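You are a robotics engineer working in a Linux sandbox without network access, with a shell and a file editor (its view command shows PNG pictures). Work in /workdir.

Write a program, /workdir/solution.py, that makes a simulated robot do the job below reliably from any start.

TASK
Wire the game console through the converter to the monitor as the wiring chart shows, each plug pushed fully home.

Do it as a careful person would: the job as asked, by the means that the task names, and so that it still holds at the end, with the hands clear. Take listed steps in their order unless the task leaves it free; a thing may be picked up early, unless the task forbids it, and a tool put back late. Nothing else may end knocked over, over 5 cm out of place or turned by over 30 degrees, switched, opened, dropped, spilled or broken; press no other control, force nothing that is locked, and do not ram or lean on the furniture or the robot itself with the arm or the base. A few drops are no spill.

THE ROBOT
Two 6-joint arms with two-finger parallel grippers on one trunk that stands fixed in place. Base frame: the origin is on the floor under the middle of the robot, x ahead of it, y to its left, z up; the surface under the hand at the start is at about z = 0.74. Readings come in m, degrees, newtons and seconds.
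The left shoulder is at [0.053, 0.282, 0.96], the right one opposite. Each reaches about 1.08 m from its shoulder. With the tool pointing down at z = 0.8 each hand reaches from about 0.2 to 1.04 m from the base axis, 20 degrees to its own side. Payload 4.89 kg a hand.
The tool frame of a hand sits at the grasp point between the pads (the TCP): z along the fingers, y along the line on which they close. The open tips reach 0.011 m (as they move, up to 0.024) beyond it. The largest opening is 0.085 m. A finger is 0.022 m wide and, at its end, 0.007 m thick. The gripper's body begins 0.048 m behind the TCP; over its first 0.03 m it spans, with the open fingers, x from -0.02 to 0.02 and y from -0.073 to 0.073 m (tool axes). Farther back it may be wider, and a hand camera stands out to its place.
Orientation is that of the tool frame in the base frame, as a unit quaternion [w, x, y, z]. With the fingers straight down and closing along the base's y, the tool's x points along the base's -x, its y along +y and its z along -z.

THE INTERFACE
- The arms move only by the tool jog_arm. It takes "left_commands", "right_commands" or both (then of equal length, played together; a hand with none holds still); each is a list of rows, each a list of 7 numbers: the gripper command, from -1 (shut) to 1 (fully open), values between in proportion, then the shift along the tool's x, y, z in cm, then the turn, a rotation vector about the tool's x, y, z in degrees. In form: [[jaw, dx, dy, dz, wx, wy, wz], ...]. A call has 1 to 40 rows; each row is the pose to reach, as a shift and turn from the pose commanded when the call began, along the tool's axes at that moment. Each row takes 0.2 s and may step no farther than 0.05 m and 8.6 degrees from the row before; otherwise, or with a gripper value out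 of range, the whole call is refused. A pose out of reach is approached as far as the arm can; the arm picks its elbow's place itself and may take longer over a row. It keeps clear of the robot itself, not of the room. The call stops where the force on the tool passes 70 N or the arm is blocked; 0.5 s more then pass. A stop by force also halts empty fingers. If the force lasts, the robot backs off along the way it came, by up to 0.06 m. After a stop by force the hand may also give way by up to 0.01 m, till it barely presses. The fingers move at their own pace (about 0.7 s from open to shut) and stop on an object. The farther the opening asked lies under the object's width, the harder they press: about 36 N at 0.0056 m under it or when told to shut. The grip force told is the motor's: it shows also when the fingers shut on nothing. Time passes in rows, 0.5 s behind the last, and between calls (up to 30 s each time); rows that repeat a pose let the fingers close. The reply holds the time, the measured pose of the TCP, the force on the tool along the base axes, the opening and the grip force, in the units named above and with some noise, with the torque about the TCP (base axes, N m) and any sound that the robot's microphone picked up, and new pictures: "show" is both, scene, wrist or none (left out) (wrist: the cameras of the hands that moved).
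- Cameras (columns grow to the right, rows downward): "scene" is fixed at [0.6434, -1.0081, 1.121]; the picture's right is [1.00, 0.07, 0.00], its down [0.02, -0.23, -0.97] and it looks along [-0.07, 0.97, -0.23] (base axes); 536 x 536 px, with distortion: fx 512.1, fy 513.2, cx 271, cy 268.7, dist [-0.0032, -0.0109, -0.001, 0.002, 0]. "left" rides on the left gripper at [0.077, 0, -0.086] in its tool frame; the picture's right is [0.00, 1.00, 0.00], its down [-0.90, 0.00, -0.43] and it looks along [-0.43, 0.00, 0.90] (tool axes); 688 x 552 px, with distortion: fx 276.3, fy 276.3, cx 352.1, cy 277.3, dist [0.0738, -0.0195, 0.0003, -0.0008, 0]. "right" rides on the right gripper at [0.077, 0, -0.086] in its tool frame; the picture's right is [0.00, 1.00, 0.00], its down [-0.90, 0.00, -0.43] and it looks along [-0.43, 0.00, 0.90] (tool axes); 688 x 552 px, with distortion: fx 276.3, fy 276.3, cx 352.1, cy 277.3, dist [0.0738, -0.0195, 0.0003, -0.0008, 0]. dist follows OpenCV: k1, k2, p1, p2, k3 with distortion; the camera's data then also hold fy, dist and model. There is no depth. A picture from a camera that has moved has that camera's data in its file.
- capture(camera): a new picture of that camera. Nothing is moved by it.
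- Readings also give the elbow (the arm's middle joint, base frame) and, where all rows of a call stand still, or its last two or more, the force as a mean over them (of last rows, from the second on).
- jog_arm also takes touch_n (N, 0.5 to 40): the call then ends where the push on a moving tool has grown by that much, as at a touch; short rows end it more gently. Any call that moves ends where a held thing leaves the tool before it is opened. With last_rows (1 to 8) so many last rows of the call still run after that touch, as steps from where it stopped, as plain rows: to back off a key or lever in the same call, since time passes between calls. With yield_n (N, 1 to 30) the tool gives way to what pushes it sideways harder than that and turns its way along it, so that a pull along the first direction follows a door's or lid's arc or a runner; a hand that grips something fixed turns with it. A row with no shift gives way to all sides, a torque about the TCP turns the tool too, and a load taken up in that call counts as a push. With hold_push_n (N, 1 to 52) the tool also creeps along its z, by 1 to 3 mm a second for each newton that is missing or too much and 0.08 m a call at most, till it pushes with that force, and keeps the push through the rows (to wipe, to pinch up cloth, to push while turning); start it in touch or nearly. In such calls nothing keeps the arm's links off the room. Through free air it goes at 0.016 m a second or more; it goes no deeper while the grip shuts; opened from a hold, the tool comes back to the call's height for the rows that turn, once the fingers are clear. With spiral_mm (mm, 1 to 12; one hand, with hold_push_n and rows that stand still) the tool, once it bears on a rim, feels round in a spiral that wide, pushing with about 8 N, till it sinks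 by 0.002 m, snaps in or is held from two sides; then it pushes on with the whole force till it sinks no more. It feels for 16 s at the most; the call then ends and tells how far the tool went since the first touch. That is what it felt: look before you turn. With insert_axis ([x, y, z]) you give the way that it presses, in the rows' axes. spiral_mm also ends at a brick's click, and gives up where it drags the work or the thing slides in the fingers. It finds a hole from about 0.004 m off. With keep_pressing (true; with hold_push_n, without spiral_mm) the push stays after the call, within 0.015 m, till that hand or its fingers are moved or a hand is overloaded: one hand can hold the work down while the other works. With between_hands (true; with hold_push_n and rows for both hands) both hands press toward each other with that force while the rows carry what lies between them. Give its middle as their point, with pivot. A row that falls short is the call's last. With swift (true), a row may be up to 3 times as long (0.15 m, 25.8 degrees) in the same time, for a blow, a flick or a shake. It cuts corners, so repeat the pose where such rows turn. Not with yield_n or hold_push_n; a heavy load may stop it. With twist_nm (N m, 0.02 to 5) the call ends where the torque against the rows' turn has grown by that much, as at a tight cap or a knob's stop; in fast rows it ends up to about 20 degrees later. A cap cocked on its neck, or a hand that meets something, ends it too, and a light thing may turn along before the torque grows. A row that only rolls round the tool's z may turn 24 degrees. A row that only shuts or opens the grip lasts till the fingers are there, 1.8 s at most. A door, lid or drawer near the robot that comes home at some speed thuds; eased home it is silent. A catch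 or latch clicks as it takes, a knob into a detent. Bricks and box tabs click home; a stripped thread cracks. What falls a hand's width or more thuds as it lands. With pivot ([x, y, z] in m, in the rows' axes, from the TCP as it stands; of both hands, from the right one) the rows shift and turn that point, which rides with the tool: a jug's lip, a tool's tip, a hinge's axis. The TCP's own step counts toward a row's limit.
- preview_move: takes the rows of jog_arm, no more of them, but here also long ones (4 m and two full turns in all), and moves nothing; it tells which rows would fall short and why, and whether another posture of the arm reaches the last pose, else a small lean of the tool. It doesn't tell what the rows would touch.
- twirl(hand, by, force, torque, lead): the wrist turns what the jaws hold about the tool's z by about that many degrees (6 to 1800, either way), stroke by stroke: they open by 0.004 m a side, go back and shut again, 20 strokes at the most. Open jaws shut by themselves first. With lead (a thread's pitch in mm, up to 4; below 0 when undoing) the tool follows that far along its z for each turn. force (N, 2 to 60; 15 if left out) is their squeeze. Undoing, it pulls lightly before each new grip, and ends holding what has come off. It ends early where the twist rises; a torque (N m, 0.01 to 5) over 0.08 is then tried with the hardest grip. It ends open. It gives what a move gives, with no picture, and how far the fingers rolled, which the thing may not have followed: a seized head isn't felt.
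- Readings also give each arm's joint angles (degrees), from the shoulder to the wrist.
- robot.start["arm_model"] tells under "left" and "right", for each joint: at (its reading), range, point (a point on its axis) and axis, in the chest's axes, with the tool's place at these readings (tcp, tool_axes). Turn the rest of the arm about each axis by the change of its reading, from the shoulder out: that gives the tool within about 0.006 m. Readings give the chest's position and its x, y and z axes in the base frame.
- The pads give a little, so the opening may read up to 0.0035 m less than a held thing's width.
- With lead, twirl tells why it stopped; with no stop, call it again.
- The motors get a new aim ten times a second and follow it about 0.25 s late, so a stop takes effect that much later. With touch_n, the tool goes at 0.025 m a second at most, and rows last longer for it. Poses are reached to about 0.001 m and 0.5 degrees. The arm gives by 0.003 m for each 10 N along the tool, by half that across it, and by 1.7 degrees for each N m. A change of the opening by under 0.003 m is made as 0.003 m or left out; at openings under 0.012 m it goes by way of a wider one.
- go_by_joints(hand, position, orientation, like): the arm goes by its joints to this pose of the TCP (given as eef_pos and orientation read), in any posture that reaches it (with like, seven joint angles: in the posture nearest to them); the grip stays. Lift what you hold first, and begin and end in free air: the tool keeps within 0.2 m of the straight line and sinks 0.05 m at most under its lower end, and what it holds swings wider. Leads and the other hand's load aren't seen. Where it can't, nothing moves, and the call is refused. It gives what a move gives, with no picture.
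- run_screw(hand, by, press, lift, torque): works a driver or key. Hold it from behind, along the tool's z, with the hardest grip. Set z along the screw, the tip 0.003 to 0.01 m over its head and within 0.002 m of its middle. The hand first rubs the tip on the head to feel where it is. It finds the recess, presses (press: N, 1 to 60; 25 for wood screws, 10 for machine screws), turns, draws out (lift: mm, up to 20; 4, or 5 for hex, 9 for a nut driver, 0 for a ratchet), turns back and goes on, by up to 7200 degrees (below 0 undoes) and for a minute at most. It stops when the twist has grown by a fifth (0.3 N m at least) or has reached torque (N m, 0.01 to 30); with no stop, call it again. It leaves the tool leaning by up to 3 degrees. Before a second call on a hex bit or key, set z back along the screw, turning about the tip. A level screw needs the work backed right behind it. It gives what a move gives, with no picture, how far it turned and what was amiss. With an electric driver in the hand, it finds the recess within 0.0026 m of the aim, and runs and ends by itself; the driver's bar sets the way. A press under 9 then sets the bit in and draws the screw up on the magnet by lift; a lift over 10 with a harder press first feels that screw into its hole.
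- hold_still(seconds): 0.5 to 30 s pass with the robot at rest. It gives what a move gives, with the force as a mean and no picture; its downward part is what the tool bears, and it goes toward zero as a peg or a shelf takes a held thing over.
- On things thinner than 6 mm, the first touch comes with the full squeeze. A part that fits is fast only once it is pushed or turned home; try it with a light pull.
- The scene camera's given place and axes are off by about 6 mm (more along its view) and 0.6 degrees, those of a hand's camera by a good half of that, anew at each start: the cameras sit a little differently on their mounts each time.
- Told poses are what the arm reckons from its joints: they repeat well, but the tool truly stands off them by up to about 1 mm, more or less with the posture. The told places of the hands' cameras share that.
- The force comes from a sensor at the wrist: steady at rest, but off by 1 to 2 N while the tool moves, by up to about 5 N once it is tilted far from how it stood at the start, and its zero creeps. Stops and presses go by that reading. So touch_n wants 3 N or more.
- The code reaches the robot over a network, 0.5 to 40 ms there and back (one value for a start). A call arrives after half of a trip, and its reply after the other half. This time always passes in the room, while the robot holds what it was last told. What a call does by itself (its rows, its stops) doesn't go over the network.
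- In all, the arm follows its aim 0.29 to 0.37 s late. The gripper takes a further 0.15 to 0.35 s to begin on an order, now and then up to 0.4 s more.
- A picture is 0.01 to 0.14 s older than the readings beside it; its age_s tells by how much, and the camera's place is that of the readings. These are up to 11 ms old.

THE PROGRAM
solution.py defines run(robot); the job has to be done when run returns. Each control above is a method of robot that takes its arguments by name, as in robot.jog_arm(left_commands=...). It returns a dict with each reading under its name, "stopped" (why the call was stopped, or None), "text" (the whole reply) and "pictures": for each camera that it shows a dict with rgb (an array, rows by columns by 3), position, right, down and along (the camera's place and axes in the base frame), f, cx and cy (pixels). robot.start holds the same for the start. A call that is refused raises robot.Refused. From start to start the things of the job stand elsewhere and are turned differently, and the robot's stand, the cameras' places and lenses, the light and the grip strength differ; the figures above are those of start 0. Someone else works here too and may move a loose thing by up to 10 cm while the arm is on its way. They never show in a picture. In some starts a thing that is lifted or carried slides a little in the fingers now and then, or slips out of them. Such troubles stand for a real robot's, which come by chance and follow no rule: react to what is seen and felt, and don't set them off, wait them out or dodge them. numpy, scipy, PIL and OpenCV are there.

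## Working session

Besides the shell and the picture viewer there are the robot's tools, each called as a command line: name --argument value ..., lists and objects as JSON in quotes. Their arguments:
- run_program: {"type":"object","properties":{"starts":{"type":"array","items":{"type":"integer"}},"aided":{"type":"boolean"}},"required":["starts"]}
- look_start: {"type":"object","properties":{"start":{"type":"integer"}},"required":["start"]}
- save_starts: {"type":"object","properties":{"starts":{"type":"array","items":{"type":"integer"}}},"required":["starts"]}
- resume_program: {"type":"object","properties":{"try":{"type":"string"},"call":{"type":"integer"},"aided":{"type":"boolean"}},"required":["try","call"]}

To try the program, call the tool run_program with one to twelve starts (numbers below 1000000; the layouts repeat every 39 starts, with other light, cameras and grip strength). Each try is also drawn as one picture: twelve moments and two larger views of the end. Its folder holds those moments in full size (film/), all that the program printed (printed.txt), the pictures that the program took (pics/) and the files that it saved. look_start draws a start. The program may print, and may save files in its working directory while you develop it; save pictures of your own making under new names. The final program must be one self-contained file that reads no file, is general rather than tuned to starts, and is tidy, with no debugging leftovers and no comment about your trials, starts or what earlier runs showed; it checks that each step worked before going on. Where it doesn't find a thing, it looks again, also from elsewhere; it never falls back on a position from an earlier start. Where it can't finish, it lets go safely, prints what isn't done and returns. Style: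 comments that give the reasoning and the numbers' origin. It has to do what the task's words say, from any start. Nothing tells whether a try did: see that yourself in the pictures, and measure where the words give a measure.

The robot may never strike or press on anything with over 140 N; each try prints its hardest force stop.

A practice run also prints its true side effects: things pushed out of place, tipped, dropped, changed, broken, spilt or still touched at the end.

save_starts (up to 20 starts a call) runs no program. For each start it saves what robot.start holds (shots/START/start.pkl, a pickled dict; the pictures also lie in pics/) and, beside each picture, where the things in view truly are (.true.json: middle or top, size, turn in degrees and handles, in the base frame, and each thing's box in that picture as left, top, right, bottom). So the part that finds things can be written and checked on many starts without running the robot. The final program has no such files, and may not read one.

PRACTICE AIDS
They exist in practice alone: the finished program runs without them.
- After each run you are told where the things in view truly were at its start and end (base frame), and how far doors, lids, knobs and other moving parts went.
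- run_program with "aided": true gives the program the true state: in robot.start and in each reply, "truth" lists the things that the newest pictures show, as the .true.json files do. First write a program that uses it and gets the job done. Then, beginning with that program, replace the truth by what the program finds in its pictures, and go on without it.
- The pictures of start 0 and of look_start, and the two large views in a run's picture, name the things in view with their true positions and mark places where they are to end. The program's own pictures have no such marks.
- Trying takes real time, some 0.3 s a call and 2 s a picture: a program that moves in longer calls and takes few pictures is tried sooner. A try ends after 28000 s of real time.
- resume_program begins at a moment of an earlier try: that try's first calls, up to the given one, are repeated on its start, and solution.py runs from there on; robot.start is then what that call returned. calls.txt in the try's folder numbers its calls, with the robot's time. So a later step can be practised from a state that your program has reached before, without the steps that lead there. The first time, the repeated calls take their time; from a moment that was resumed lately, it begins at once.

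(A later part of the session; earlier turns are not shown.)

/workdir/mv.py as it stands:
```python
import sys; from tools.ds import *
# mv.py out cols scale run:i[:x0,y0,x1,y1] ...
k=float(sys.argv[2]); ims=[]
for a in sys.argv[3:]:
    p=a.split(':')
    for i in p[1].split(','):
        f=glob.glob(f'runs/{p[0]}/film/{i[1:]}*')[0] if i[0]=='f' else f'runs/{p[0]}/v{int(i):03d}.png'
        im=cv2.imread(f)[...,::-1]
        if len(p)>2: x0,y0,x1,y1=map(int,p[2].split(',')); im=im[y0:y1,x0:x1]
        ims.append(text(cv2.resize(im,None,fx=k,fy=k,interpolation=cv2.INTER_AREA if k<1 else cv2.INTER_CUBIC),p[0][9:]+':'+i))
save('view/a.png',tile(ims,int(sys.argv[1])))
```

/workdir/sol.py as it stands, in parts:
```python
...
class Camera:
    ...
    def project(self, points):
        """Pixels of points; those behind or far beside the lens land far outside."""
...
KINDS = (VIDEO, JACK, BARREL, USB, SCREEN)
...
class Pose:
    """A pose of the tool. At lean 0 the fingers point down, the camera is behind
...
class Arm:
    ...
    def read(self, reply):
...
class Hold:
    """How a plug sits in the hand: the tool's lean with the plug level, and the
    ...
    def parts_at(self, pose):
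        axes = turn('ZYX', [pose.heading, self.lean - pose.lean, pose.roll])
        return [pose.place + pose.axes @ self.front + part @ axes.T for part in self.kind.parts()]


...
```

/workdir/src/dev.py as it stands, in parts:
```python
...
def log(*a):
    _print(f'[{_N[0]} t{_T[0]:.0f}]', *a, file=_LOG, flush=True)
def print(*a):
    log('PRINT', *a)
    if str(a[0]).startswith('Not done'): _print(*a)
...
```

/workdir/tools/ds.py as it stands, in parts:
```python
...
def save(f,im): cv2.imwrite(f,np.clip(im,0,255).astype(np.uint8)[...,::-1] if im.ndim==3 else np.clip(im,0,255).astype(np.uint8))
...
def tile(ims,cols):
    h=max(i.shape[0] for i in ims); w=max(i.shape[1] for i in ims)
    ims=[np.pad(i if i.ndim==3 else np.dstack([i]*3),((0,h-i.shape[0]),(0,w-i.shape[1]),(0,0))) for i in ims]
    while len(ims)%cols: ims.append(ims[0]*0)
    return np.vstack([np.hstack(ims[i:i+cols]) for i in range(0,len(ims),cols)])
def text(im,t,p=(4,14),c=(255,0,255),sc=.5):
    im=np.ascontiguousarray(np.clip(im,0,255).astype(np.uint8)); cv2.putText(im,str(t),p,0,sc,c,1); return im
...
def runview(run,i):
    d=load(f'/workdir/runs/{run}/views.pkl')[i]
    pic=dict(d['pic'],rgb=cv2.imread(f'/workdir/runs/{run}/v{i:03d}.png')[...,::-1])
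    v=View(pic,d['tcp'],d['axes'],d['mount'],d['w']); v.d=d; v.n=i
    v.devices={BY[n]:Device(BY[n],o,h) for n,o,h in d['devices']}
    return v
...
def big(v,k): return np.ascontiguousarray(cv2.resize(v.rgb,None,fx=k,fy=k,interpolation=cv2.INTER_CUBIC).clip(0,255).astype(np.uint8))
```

View /workdir/view/a.png

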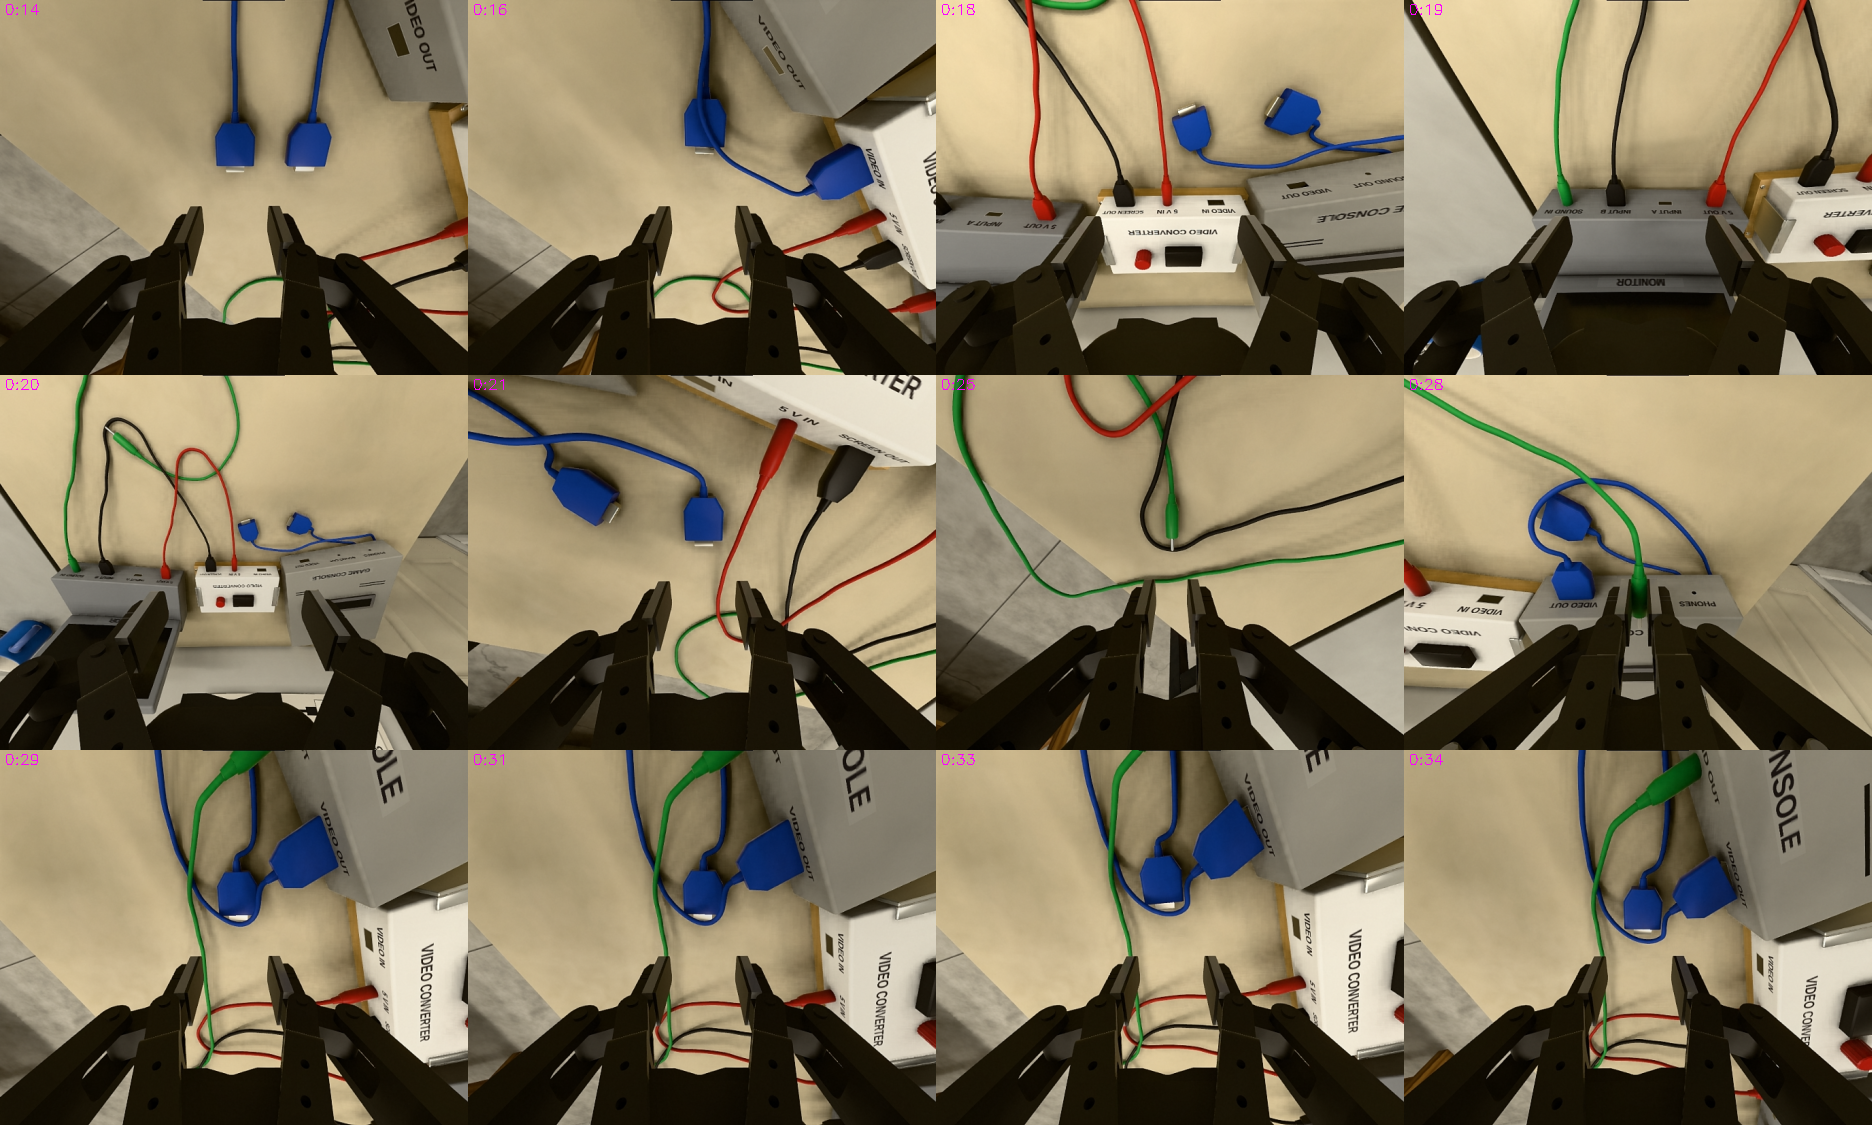

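```bash
cd /workdir && ./lg 014_start0 99 121 130
```

```text
[99] r 4 P[650,48,850.6] h45.3 l-0.9 F [0,-0,-0.2] w 44.1 
[99] next_port -> console VIDEO OUT
[100] r 19 P[549,12,829.4] h-80.0 l-0.0 F [-0,0,0.7] w 44.1 
[101] VIEW 16 inspect
[101] note_plugs -> (<video [544,47.2] h-82 s0.91>)
[101] clutter <video [544,47.2] h-82 s0.91> 5
[101] approach -> (<video [544,47.2] h-82 s0.91> H(video l0 [-15,0,16.7]) False)
[102] r 6 P[542,62,780.1] h-81.9 l0.1 F [-0,-0,0.8] w 44.1 
[103] r 5 T7 P[541,62,764.1] h-81.9 l0.1 F [-0,0,0.9] w 44.1 
[104] r 1 P[541,62,764.1] h-81.9 l0.2 F [-0,0,1.1] w 33.9 
[104] pick -> (<video [544,47.2] h-82 s0.91> H(video l0 [-15,0,16.6]))
[105] r 3 T7 P[541,63,808.8] h-81.9 l0.1 F [-2,0,-2.5] w 33.9 TOUCH
[106] r 21 T7 P[541,62,814.3] h-81.9 l0.1 F [-2,0,-1.9] w 33.9 TOUCH
[107] r 2 T15 P[541,63,822.0] h-81.6 l0.1 F [-5,-0,-8.1] w 33.9 
[108] r 21 T15 P[499,98,835.1] h49.2 l12.5 F [4,2,-3.0] w 33.9 {'heard': 'pop'} 
[109] r 4 T15 P[534,90,832.6] h48.8 l12.8 F [8,10,-9.2] w 33.9 
[110] VIEW 17 aim_at
[110] offset -> (0.63 0.43)
[110] refit <console [520,155.8] h49.4 s0.95 v1.00> -> True <console [540,132.9] h56.5 s0.96 v0.28>
[111] r 4 T7 P[542,85,834.8] h50.8 l13.2 F [4,5,-3.2] w 34.8 TOUCH
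[112] r 5 T15 P[547,78,837.7] h51.9 l13.8 F [0,1,-0.7] w 34.8 TOUCH
[113] r 22 T10 P[542,61,789.0] h-82.3 l-0.2 F [0,0,1.0] w 34.8 
[114] r 8 T6 P[542,61,780.9] h-82.3 l-0.2 F [1,-0,4.0] w 34.8 TOUCH
[115] r 1 P[542,61,780.1] h-82.3 l-0.2 F [0,0,1.2] w 44.4 
[116] r 4 P[541,64,840.2] h-82.3 l-0.2 F [-0,0,0.2] w 44.4 
[116] lay_down -> None
[116] PRINT console VIDEO OUT: the cord is caught
[117] r 19 P[658,-13,869.7] h44.4 l10.1 F [0,0,1.2] w 85.2 
[118] VIEW 18 look_from
[118] refit <converter [697,24.0] h44.4 s0.94 v0.34> -> True <converter [697,23.5] h45.1 s0.94 v1.00>
[118] offset -> (0.02 1.85)
[118] offset -> (0.89 -0.39)
[118] offset -> (0.94 0.61)
[119] r 7 P[825,-168,870.1] h39.2 l9.8 F [0,-0,0.9] w 85.2 
[120] VIEW 19 look_from
[120] refit <monitor [867,-134.7] h39.1 s0.97 v0.72> -> True <monitor [867,-134.1] h38.7 s0.97 v0.83>
[120] offset -> (0.88 0.38)
[120] offset -> (0.73 1.32)
[120] offset -> (0.93 0.57)
[120] check -> True
[120] next_port -> console VIDEO OUT
[121] r 8 P[590,-82,1010.4] h45.1 l10.0 F [-0,-0,0.8] w 85.2 
```

```bash
cd /workdir && python mv.py 4 0.68 014_start14:33,34,35,37 014_start20:24,25,26,30 014_start24:3,4,5,28; ./lg 014_start14 176 196 150; ./lg 014_start20 151 170 150; ./lg 014_start24 17 31 150; ./lg 014_start24 165 171
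```

```text
[176] r 4 P[794,-108,853.5] h-12.9 l0.0 F [0,-0,0.4] w 26.8 
[176] next_port -> converter 5 V IN
[177] r 16 P[635,57,830.7] h85.1 l0.1 F [-0,-0,1.2] w 20.8 
[178] VIEW 33 inspect
[178] note_plugs -> (<round power [635,28.3] h77 s0.92>)
[178] clutter <round power [635,28.3] h77 s0.92> 0
[178] approach -> (<round power [635,28.3] h77 s0.92> H(round power l0 [-15,0,19.8]) False)
[179] r 5 P[631,13,781.6] h77.1 l-0.2 F [-0,-0,1.0] w 20.8 
[180] r 5 T7 P[631,13,765.6] h77.1 l-0.2 F [-0,-0,0.5] w 20.8 
[181] r 1 P[631,13,765.5] h77.1 l0.2 F [-0,-0,1.4] w 11.7 
[181] pick -> (<round power [635,28.3] h77 s0.92> H(round power l0 [-15,0,19.9]))
[182] r 3 T7 P[632,13,825.0] h77.1 l0.2 F [0,-0,0.2] w 11.7 
[183] r 14 T7 P[664,17,839.0] h-0.4 l12.2 F [0,0,0.7] w 11.7 
[184] VIEW 34 aim_at
[184] offset -> (0.49 -2.19)
[184] refit <converter [710,23.3] h-0.3 s0.93 v0.49> -> True <converter [710,23.5] h0.1 s0.89 v0.69>
[184] aim_at -> P[694,17,794.2] h0.1 l0.0
[185] r 4 P[679,16,794.1] h0.2 l0.1 F [0,0,0.7] w 11.7 
[186] r 17 T24 P[689,18,793.4] h0.2 l-0.8 F [-1,0,-0.6] w 12.0 TOUCH
[186] press_home -> False
[187] r 9 P[660,17,794.0] h0.2 l0.1 F [1,-0,0.9] w 11.7 
[188] r 2 T7 P[660,17,824.7] h0.3 l0.1 F [0,0,0.5] w 11.7 
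[189] r 5 T7 P[663,17,838.6] h-0.0 l12.3 F [0,0,1.2] w 11.7 
[190] VIEW 35 aim_at
[190] offset -> (0.49 -2.60)
[190] refit <converter [710,23.5] h0.1 s0.89 v0.69> -> True <converter [709,23.5] h0.1 s0.90 v0.69>
[190] aim_at -> P[694,17,794.2] h0.1 l0.0
[191] r 4 P[679,18,794.6] h-0.0 l-0.0 F [0,0,0.5] w 11.7 
[192] r 5 {'hold_push_n': 10,'spiral_mm': 5,'insert_axis': [-1,0,0.0]} P[690,19,787.1] h-0.2 l-1.6 F [-7,-0,-0.4] w 12.0 {'the right tool went since t
[193] r 9 T24 P[696,19,785.5] h-0.4 l-2.7 F [-24,-4,0.2] w 12.0 
[193] press_home -> False
[194] r 9 P[676,19,788.1] h-0.3 l-1.1 F [1,-0,1.2] w 11.7 
[195] r 2 T10 P[676,19,825.0] h-0.3 l-1.1 F [0,-0,0.3] w 11.7 
[196] r 15 T10 P[632,13,790.8] h76.8 l0.0 F [0,-0,0.9] w 12.0 
[151] r 4 P[689,7,852.7] h44.8 l-1.0 F [0,-0,-0.1] w 21.1 
[151] next_port -> converter SCREEN OUT
[152] r 15 P[715,-93,830.3] h141.9 l0.1 F [-0,-0,0.0] w 31.2 
[153] VIEW 24 inspect
[153] note_plugs -> (<screen [731,-105.4] h140 s0.91>)
[153] clutter <screen [731,-105.4] h140 s0.91> 0
[153] approach -> (<screen [731,-105.4] h140 s0.91> H(screen l0 [-15,0,19.7]) False)
[154] r 5 P[742,-114,780.9] h140.0 l-0.0 F [-1,0,-0.4] w 31.2 
[155] r 5 T7 P[743,-115,765.2] h140.0 l-0.0 F [-0,-0,0.0] w 31.2 
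[156] r 1 P[743,-115,765.1] h140.0 l-0.0 F [-0,-0,-0.2] w 21.1 
[156] pick -> (<screen [731,-105.4] h140 s0.91> H(screen l0 [-15,0,19.6]))
[157] r 3 T7 P[743,-115,824.8] h140.0 l0.1 F [-0,-0,-1.1] w 20.9 
[158] r 16 T7 P[702,-47,839.0] h45.0 l11.8 F [-0,-0,-0.6] w 21.6 
[159] VIEW 25 aim_at
[159] offset -> (0.56 -1.08)
[159] refit <converter [697,23.2] h44.9 s0.93 v0.71> -> True <converter [697,23.4] h44.9 s0.94 v0.35>
[159] aim_at -> P[724,-25,793.9] h44.9 l0.0
[160] r 4 P[714,-35,793.8] h45.0 l0.1 F [0,-0,0.0] w 21.6 
[161] r 16 T24 P[721,-28,792.7] h45.3 l-0.7 F [-1,-0,-0.4] w 21.1 TOUCH
[161] press_home -> False
[162] r 9 P[701,-48,793.9] h44.8 l-0.0 F [0,0,0.1] w 21.1 
[163] r 2 T7 P[701,-48,825.1] h44.8 l-0.0 F [0,-0,-1.2] w 21.1 
[164] r 5 T7 P[702,-47,839.4] h44.8 l12.3 F [0,-0,-0.1] w 21.1 
[165] VIEW 26 aim_at
[165] offset -> (0.48 -2.17)
[165] refit <converter [697,23.4] h44.9 s0.94 v0.35> -> True <converter [697,23.9] h45.1 s0.94 v0.36>
[165] aim_at -> P[724,-24,793.9] h45.1 l0.0
[166] r 4 P[714,-35,794.2] h44.8 l0.2 F [0,-0,-0.4] w 21.1 
[167] r 5 {'hold_push_n': 10,'spiral_mm': 5,'insert_axis': [-1,0,0.0]} P[718,-24,796.2] h45.0 l-0.3 F [-7,0,-2.8] w 20.9 {'the right tool went since t
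[168] r 9 T24 P[723,-20,793.3] h45.0 l-1.3 F [-24,0,-5.1] w 20.9 
[168] press_home -> False
[169] r 9 P[708,-34,799.2] h44.9 l0.2 F [0,0,-0.4] w 20.9 SHORT
[170] r 2 T10 P[708,-35,824.5] h44.9 l0.2 F [0,-0,-1.3] w 20.9 
[17] r 5 T7 P[601,-249,765.3] h11.1 l-0.2 F [-0,0,-0.2] w 21.1 
[18] r 1 P[601,-249,765.3] h11.1 l0.4 F [-0,0,-0.5] w 11.7 
[18] pick -> (<sound [616,-246.5] h11 s0.87> H(sound l0 [-15,0,19.7]))
[19] r 3 T7 P[601,-249,824.8] h11.1 l0.4 F [-0,0,-0.7] w 11.7 
[20] r 9 T7 P[841,-197,839.6] h14.4 l12.0 F [-1,0,-0.3] w 11.7 
[21] VIEW 4 aim_at
[21] offset -> (0.47 0.57)
[21] refit <monitor [869,-102.9] h14.7 s0.98 v1.00> -> True <monitor [869,-102.5] h14.6 s0.97 v0.78>
[21] aim_at -> P[876,-187,794.0] h14.6 l0.0
[22] r 4 P[857,-192,794.3] h14.6 l-0.0 F [-0,0,-0.1] w 11.7 
[23] r 20 T24 P[880,-189,793.2] h14.4 l-0.7 F [-15,-4,0.8] w 11.7 
[23] press_home -> False
[24] r 10 P[851,-194,794.2] h14.5 l0.1 F [-0,0,-0.2] w 11.7 
[25] r 2 T7 P[851,-194,824.9] h14.5 l0.1 F [0,1,-0.8] w 11.7 
[26] r 5 T7 P[841,-196,839.5] h14.6 l12.0 F [0,0,-0.8] w 11.7 
[27] VIEW 5 aim_at
[27] offset -> (0.47 0.47)
[27] refit <monitor [869,-102.5] h14.6 s0.97 v0.78> -> True <monitor [873,-103.1] h16.4 s0.97 v0.78>
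[27] aim_at -> P[883,-188,794.0] h16.4 l0.0
[28] r 5 P[864,-193,793.9] h16.6 l0.0 F [-0,0,-0.3] w 11.7 
[29] r 5 {'hold_push_n': 10,'spiral_mm': 5,'insert_axis': [-1,-0,0.0]} P[878,-189,793.5] h16.6 l-1.3 F [-3,0,-0.4] w 11.7 it sank and bears again,or i
[30] r 10 T24 P[887,-189,792.9] h16.6 l-2.1 F [-15,-4,1.8] w 11.7 
[30] press_home -> False
[31] r 10 P[859,-195,793.7] h16.6 l-1.4 F [-0,0,-0.5] w 11.7 
[165] r 4 P[724,-24,853.2] h45.6 l-0.0 F [-0,1,-0.1] w 30.8 
[166] r 7 P[538,159,870.5] h46.9 l10.1 F [0,-0,-0.6] w 85.1 
[167] VIEW 26 look_from
[167] refit <console [575,199.0] h47.0 s0.95 v0.63> -> True <console [575,199.0] h47.0 s0.96 v0.98>
[167] offset -> (0.94 0.86)
[167] offset -> (0.90 -0.07)
[168] r 6 P[658,-14,869.7] h45.5 l10.2 F [0,1,-0.3] w 85.1 
[169] VIEW 27 look_from
[169] refit <converter [696,25.2] h45.3 s0.94 v0.32> -> True <converter [697,24.5] h44.8 s0.93 v0.99>
[169] offset -> (0.93 0.51)
[169] offset -> (0.87 -0.51)
[169] offset -> (0.90 0.54)
[170] r 6 P[829,-123,869.4] h19.0 l9.7 F [-0,1,0.1] w 85.1 
[171] VIEW 28 look_from
[171] refit <monitor [881,-105.5] h18.8 s0.97 v0.73> -> True <monitor [883,-103.1] h17.8 s0.97 v0.83>
[171] offset -> (0.86 0.37)
[171] offset -> (0.48 1.64)
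[171] offset -> (0.91 0.35)
[171] check -> True
[171] next_port -> monitor INPUT B
```

View /workdir/view/a.png

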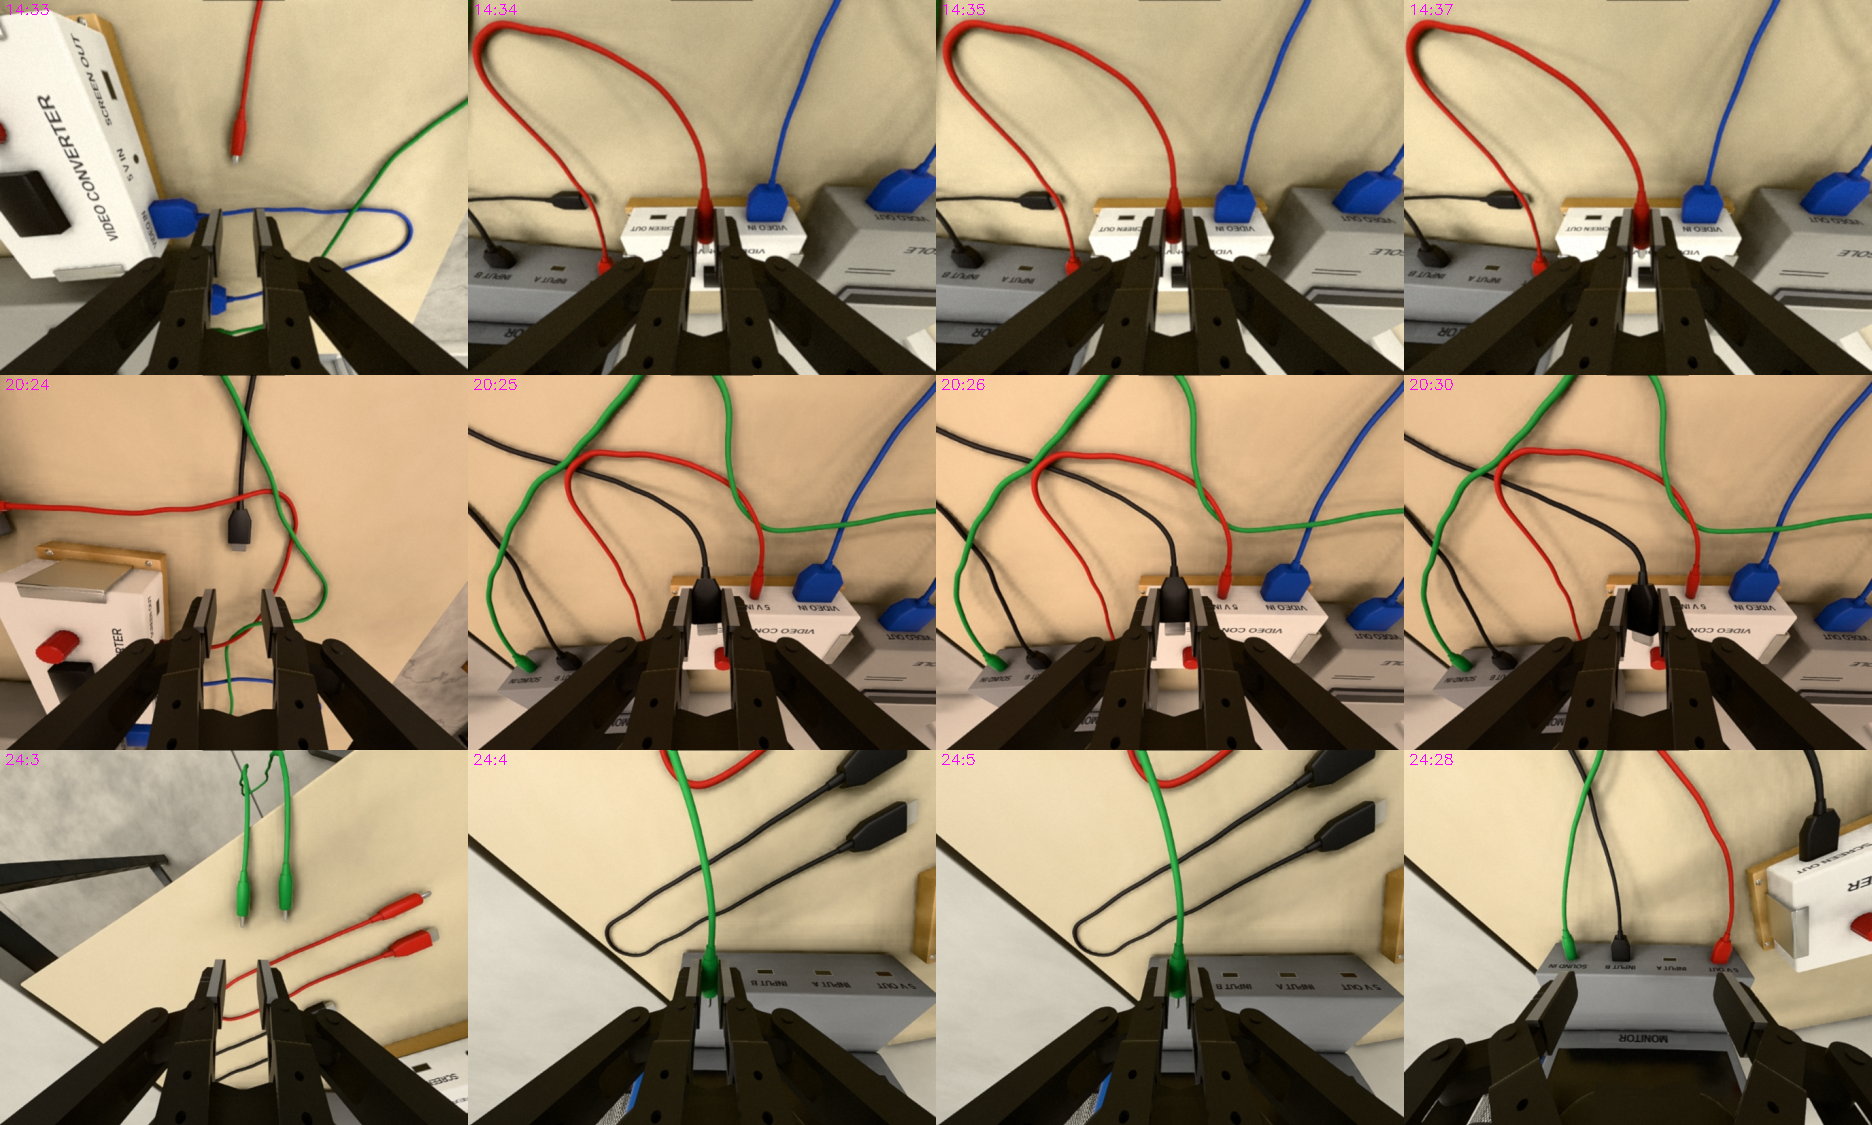

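```bash
cd /workdir && cat > tools/t22.py <<'E'
# held-plug crops with outcome
from ds import *
import re
ims=[]
want=sys.argv[1]
for run in sys.argv[2:]:
    L=open(f'runs/{run}/log.txt').read().split('\n'); kind=None
    for j,l in enumerate(L):
        m=re.search(r'pick +-> \(<([a-z ]+) \[.*H\([a-z ]+ l(\d+) \[([^\]]*)\]',l)
        if m: kind=next(k for k in KINDS if k.name==m[1]); hold=Hold(kind,int(m[2]),np.array(eval(m[3]))); first=True
        m=re.search(r'VIEW (\d+) aim_at',l)
        if m and kind.name[:2] in want.split(',') and first:
            first=False
            res=next((('OK' if 'True' in x else 'MISS') if 'press_home' in x else 'setb' for x in L[j:] if 'press_home' in x or 'PRINT' in x),'?')
            v=runview(run,int(m[1])); k=4
            im=big(v,k); pose=Pose(*v.d['pose'])
            for part in hold.parts_at(pose):
                cv2.polylines(im,[cv2.convexHull(np.round((v.project(part)+.5)*k-.5).astype(np.int32))],True,(255,255,0),1)
            x,y=(v.project(hold.parts_at(pose)[0].mean(0))*k).astype(int)
            ims.append(text(im[y-210:y+190,x-105:x+105],f'{run[9:]}:{m[1]} {res} w{v.opening:.1f}'))
save('view/a.png',tile(ims[:27],9)); print(len(ims))
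E
python tools/t22.py ro,sc 014_start14 014_start20 014_start3 014_start7 014_start0
```

```text
24
```

View /workdir/view/a.png

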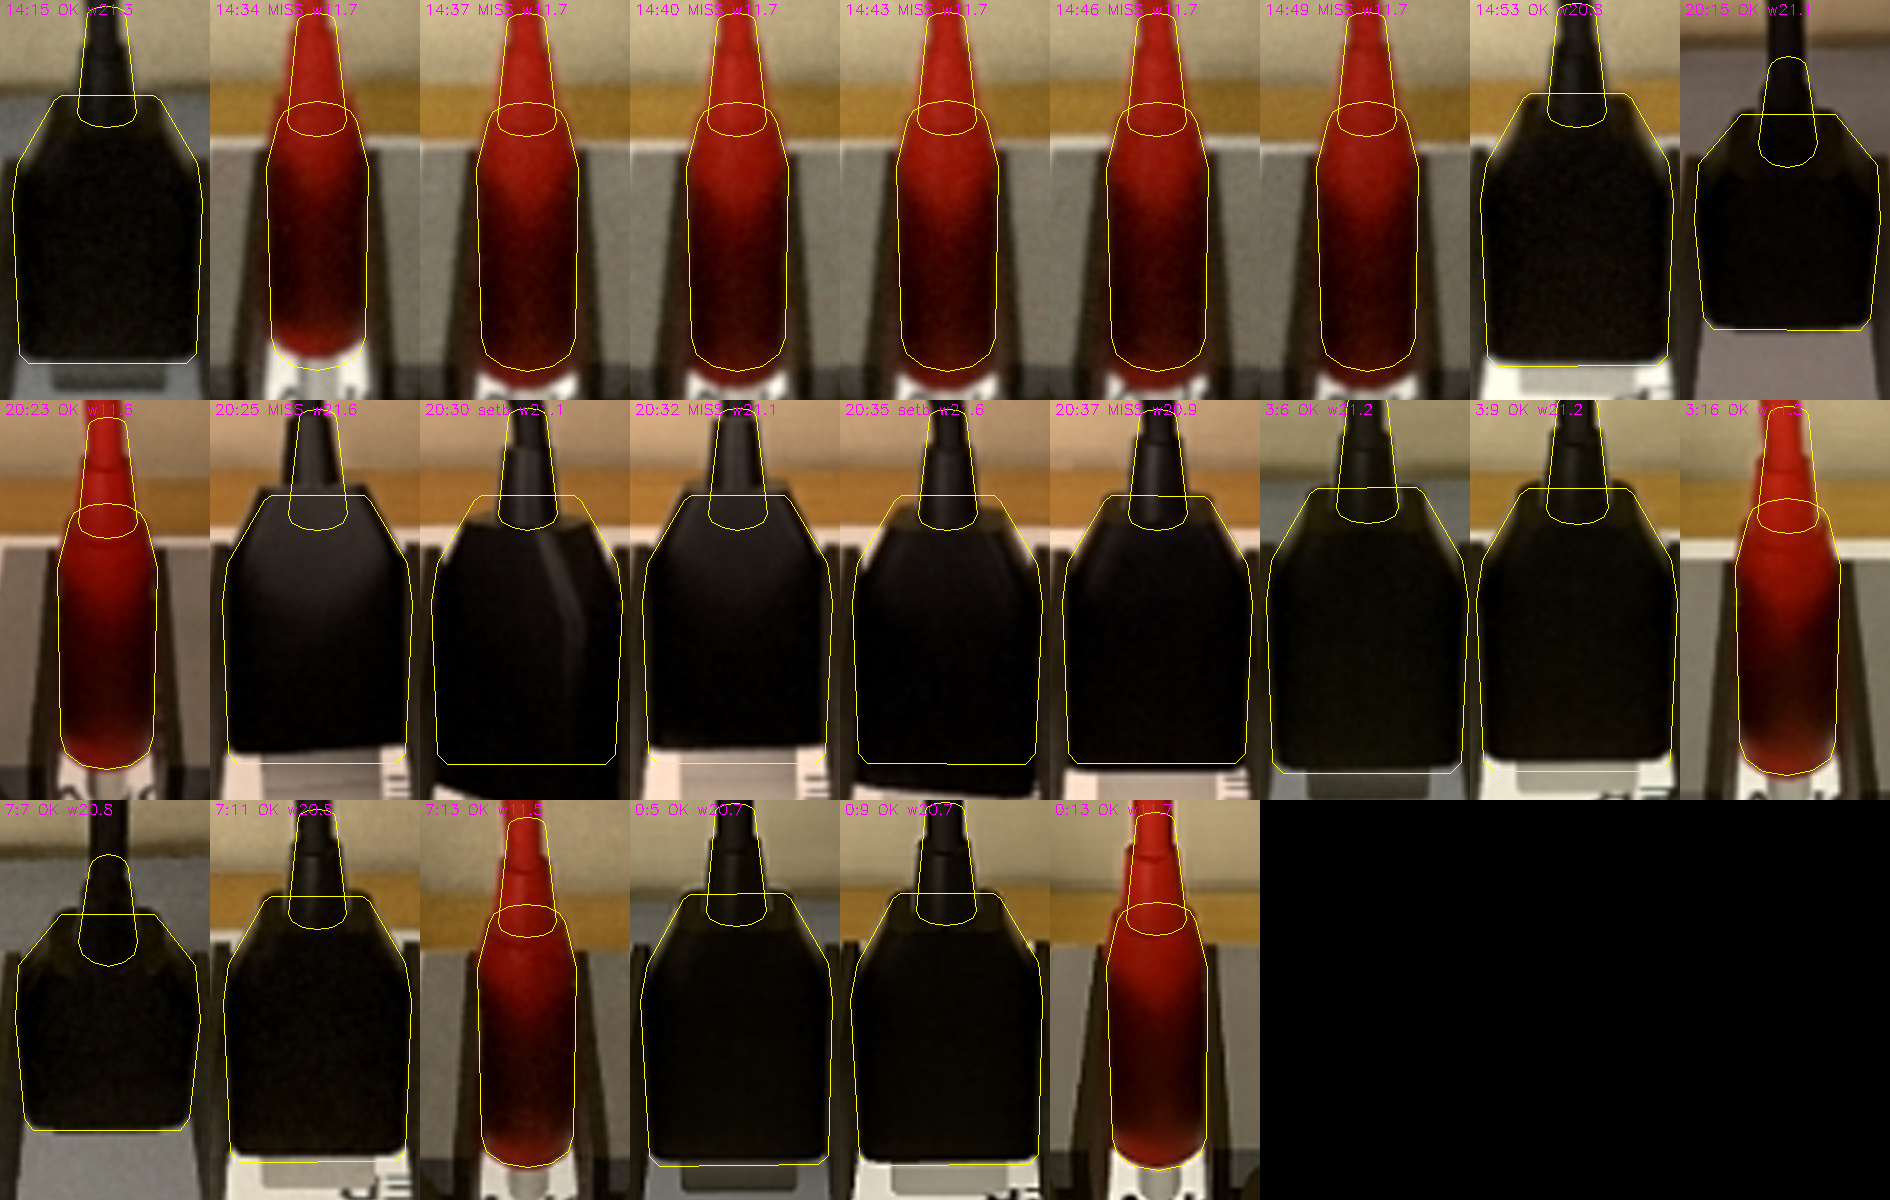

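```bash
cd /workdir && ls runs/014_start14/*.png | tail -3; ls runs/014_start20/*.png | tail -3; python mv.py 3 0.9 014_start14:51,52,53,54 014_start20:41,40
```

```text
runs/014_start14/v053.png
runs/014_start14/v054.png
runs/014_start14/v055.png
runs/014_start20/v039.png
runs/014_start20/v040.png
runs/014_start20/v041.png
```

View /workdir/view/a.png

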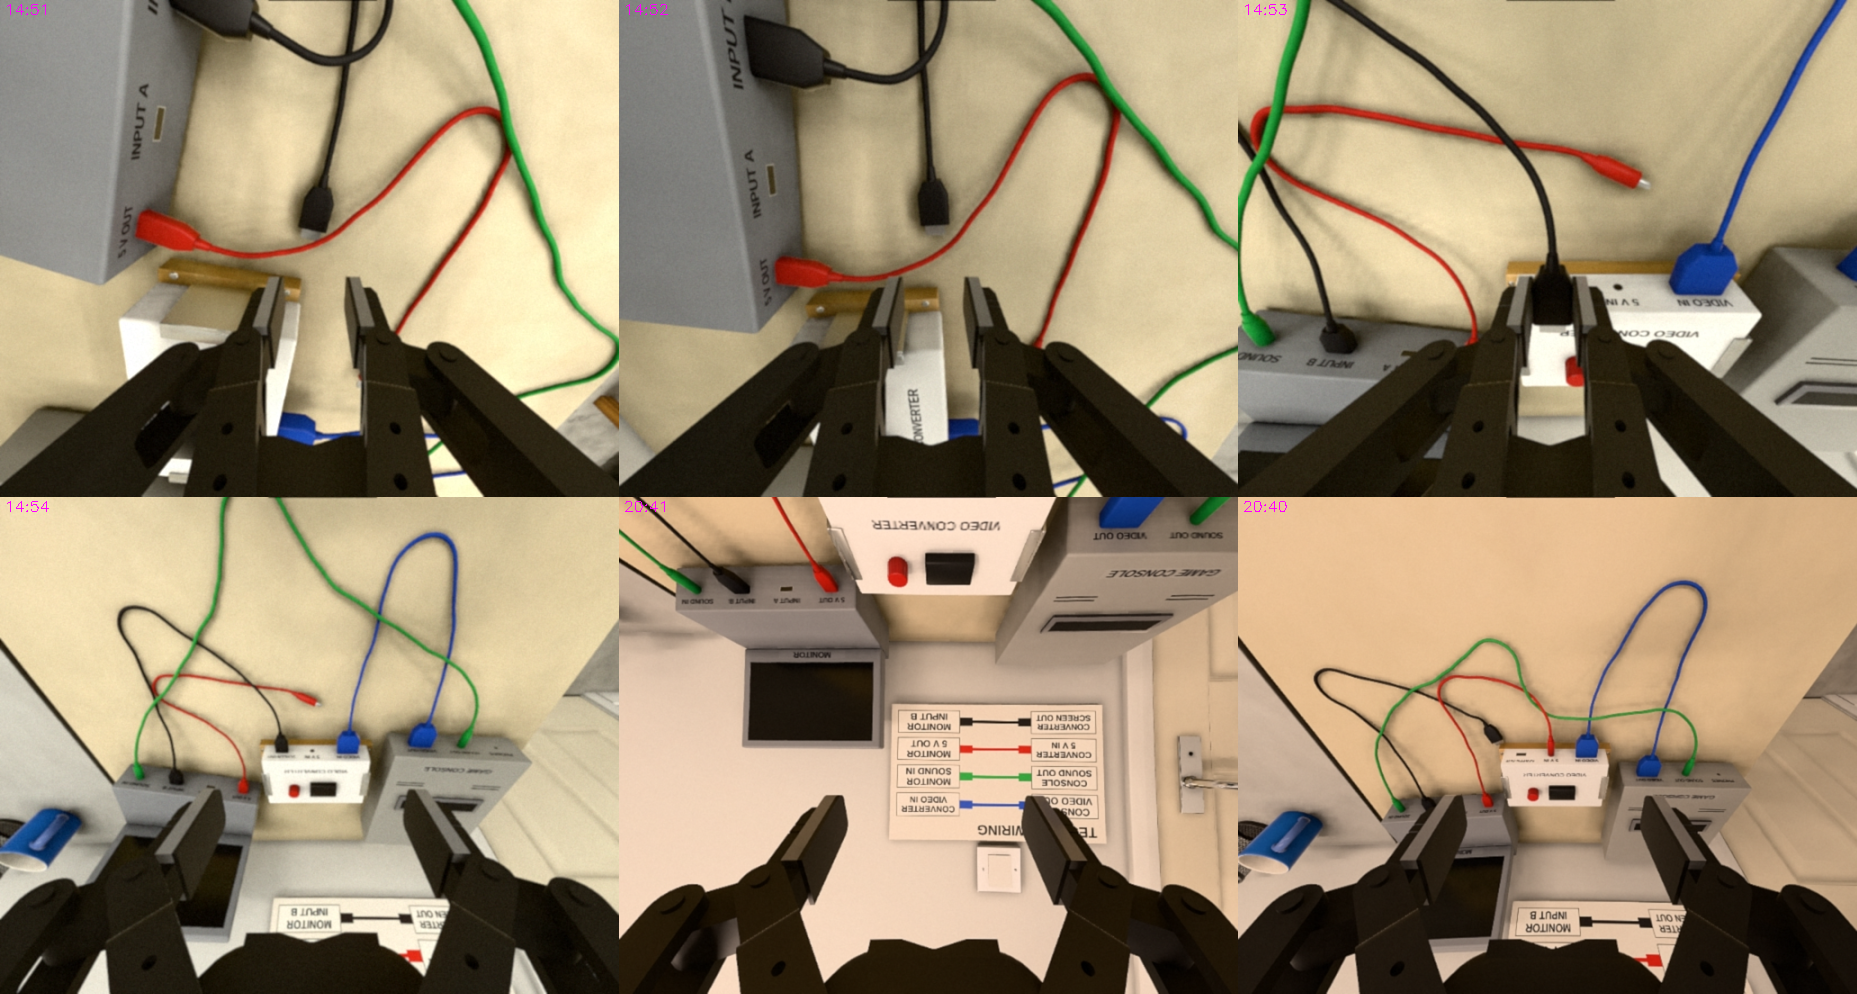

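```bash
cd /workdir && python mv.py 4 0.68 014_start7:2,19,22,23,28,32,40,87 014_start30:2,3,23 014_start29:5; ./sm 011_start0 | cut -c1-900
```

```text
v2 OK v4 v5 OK v7 OK v9 v10 OK v12 [67]the carry was held up v13 v14 [79]the carry was held up v15 [89]the carry was held up v16 [99]the carry was held up v17 OK v19 OK v21 v22 [133]the fingers did not close on the plug v23 v24 [144]the fingers did not close on the plug v25 v26 [155]the fingers did not close on the plug v34 [171]the plug is no longer there 
```

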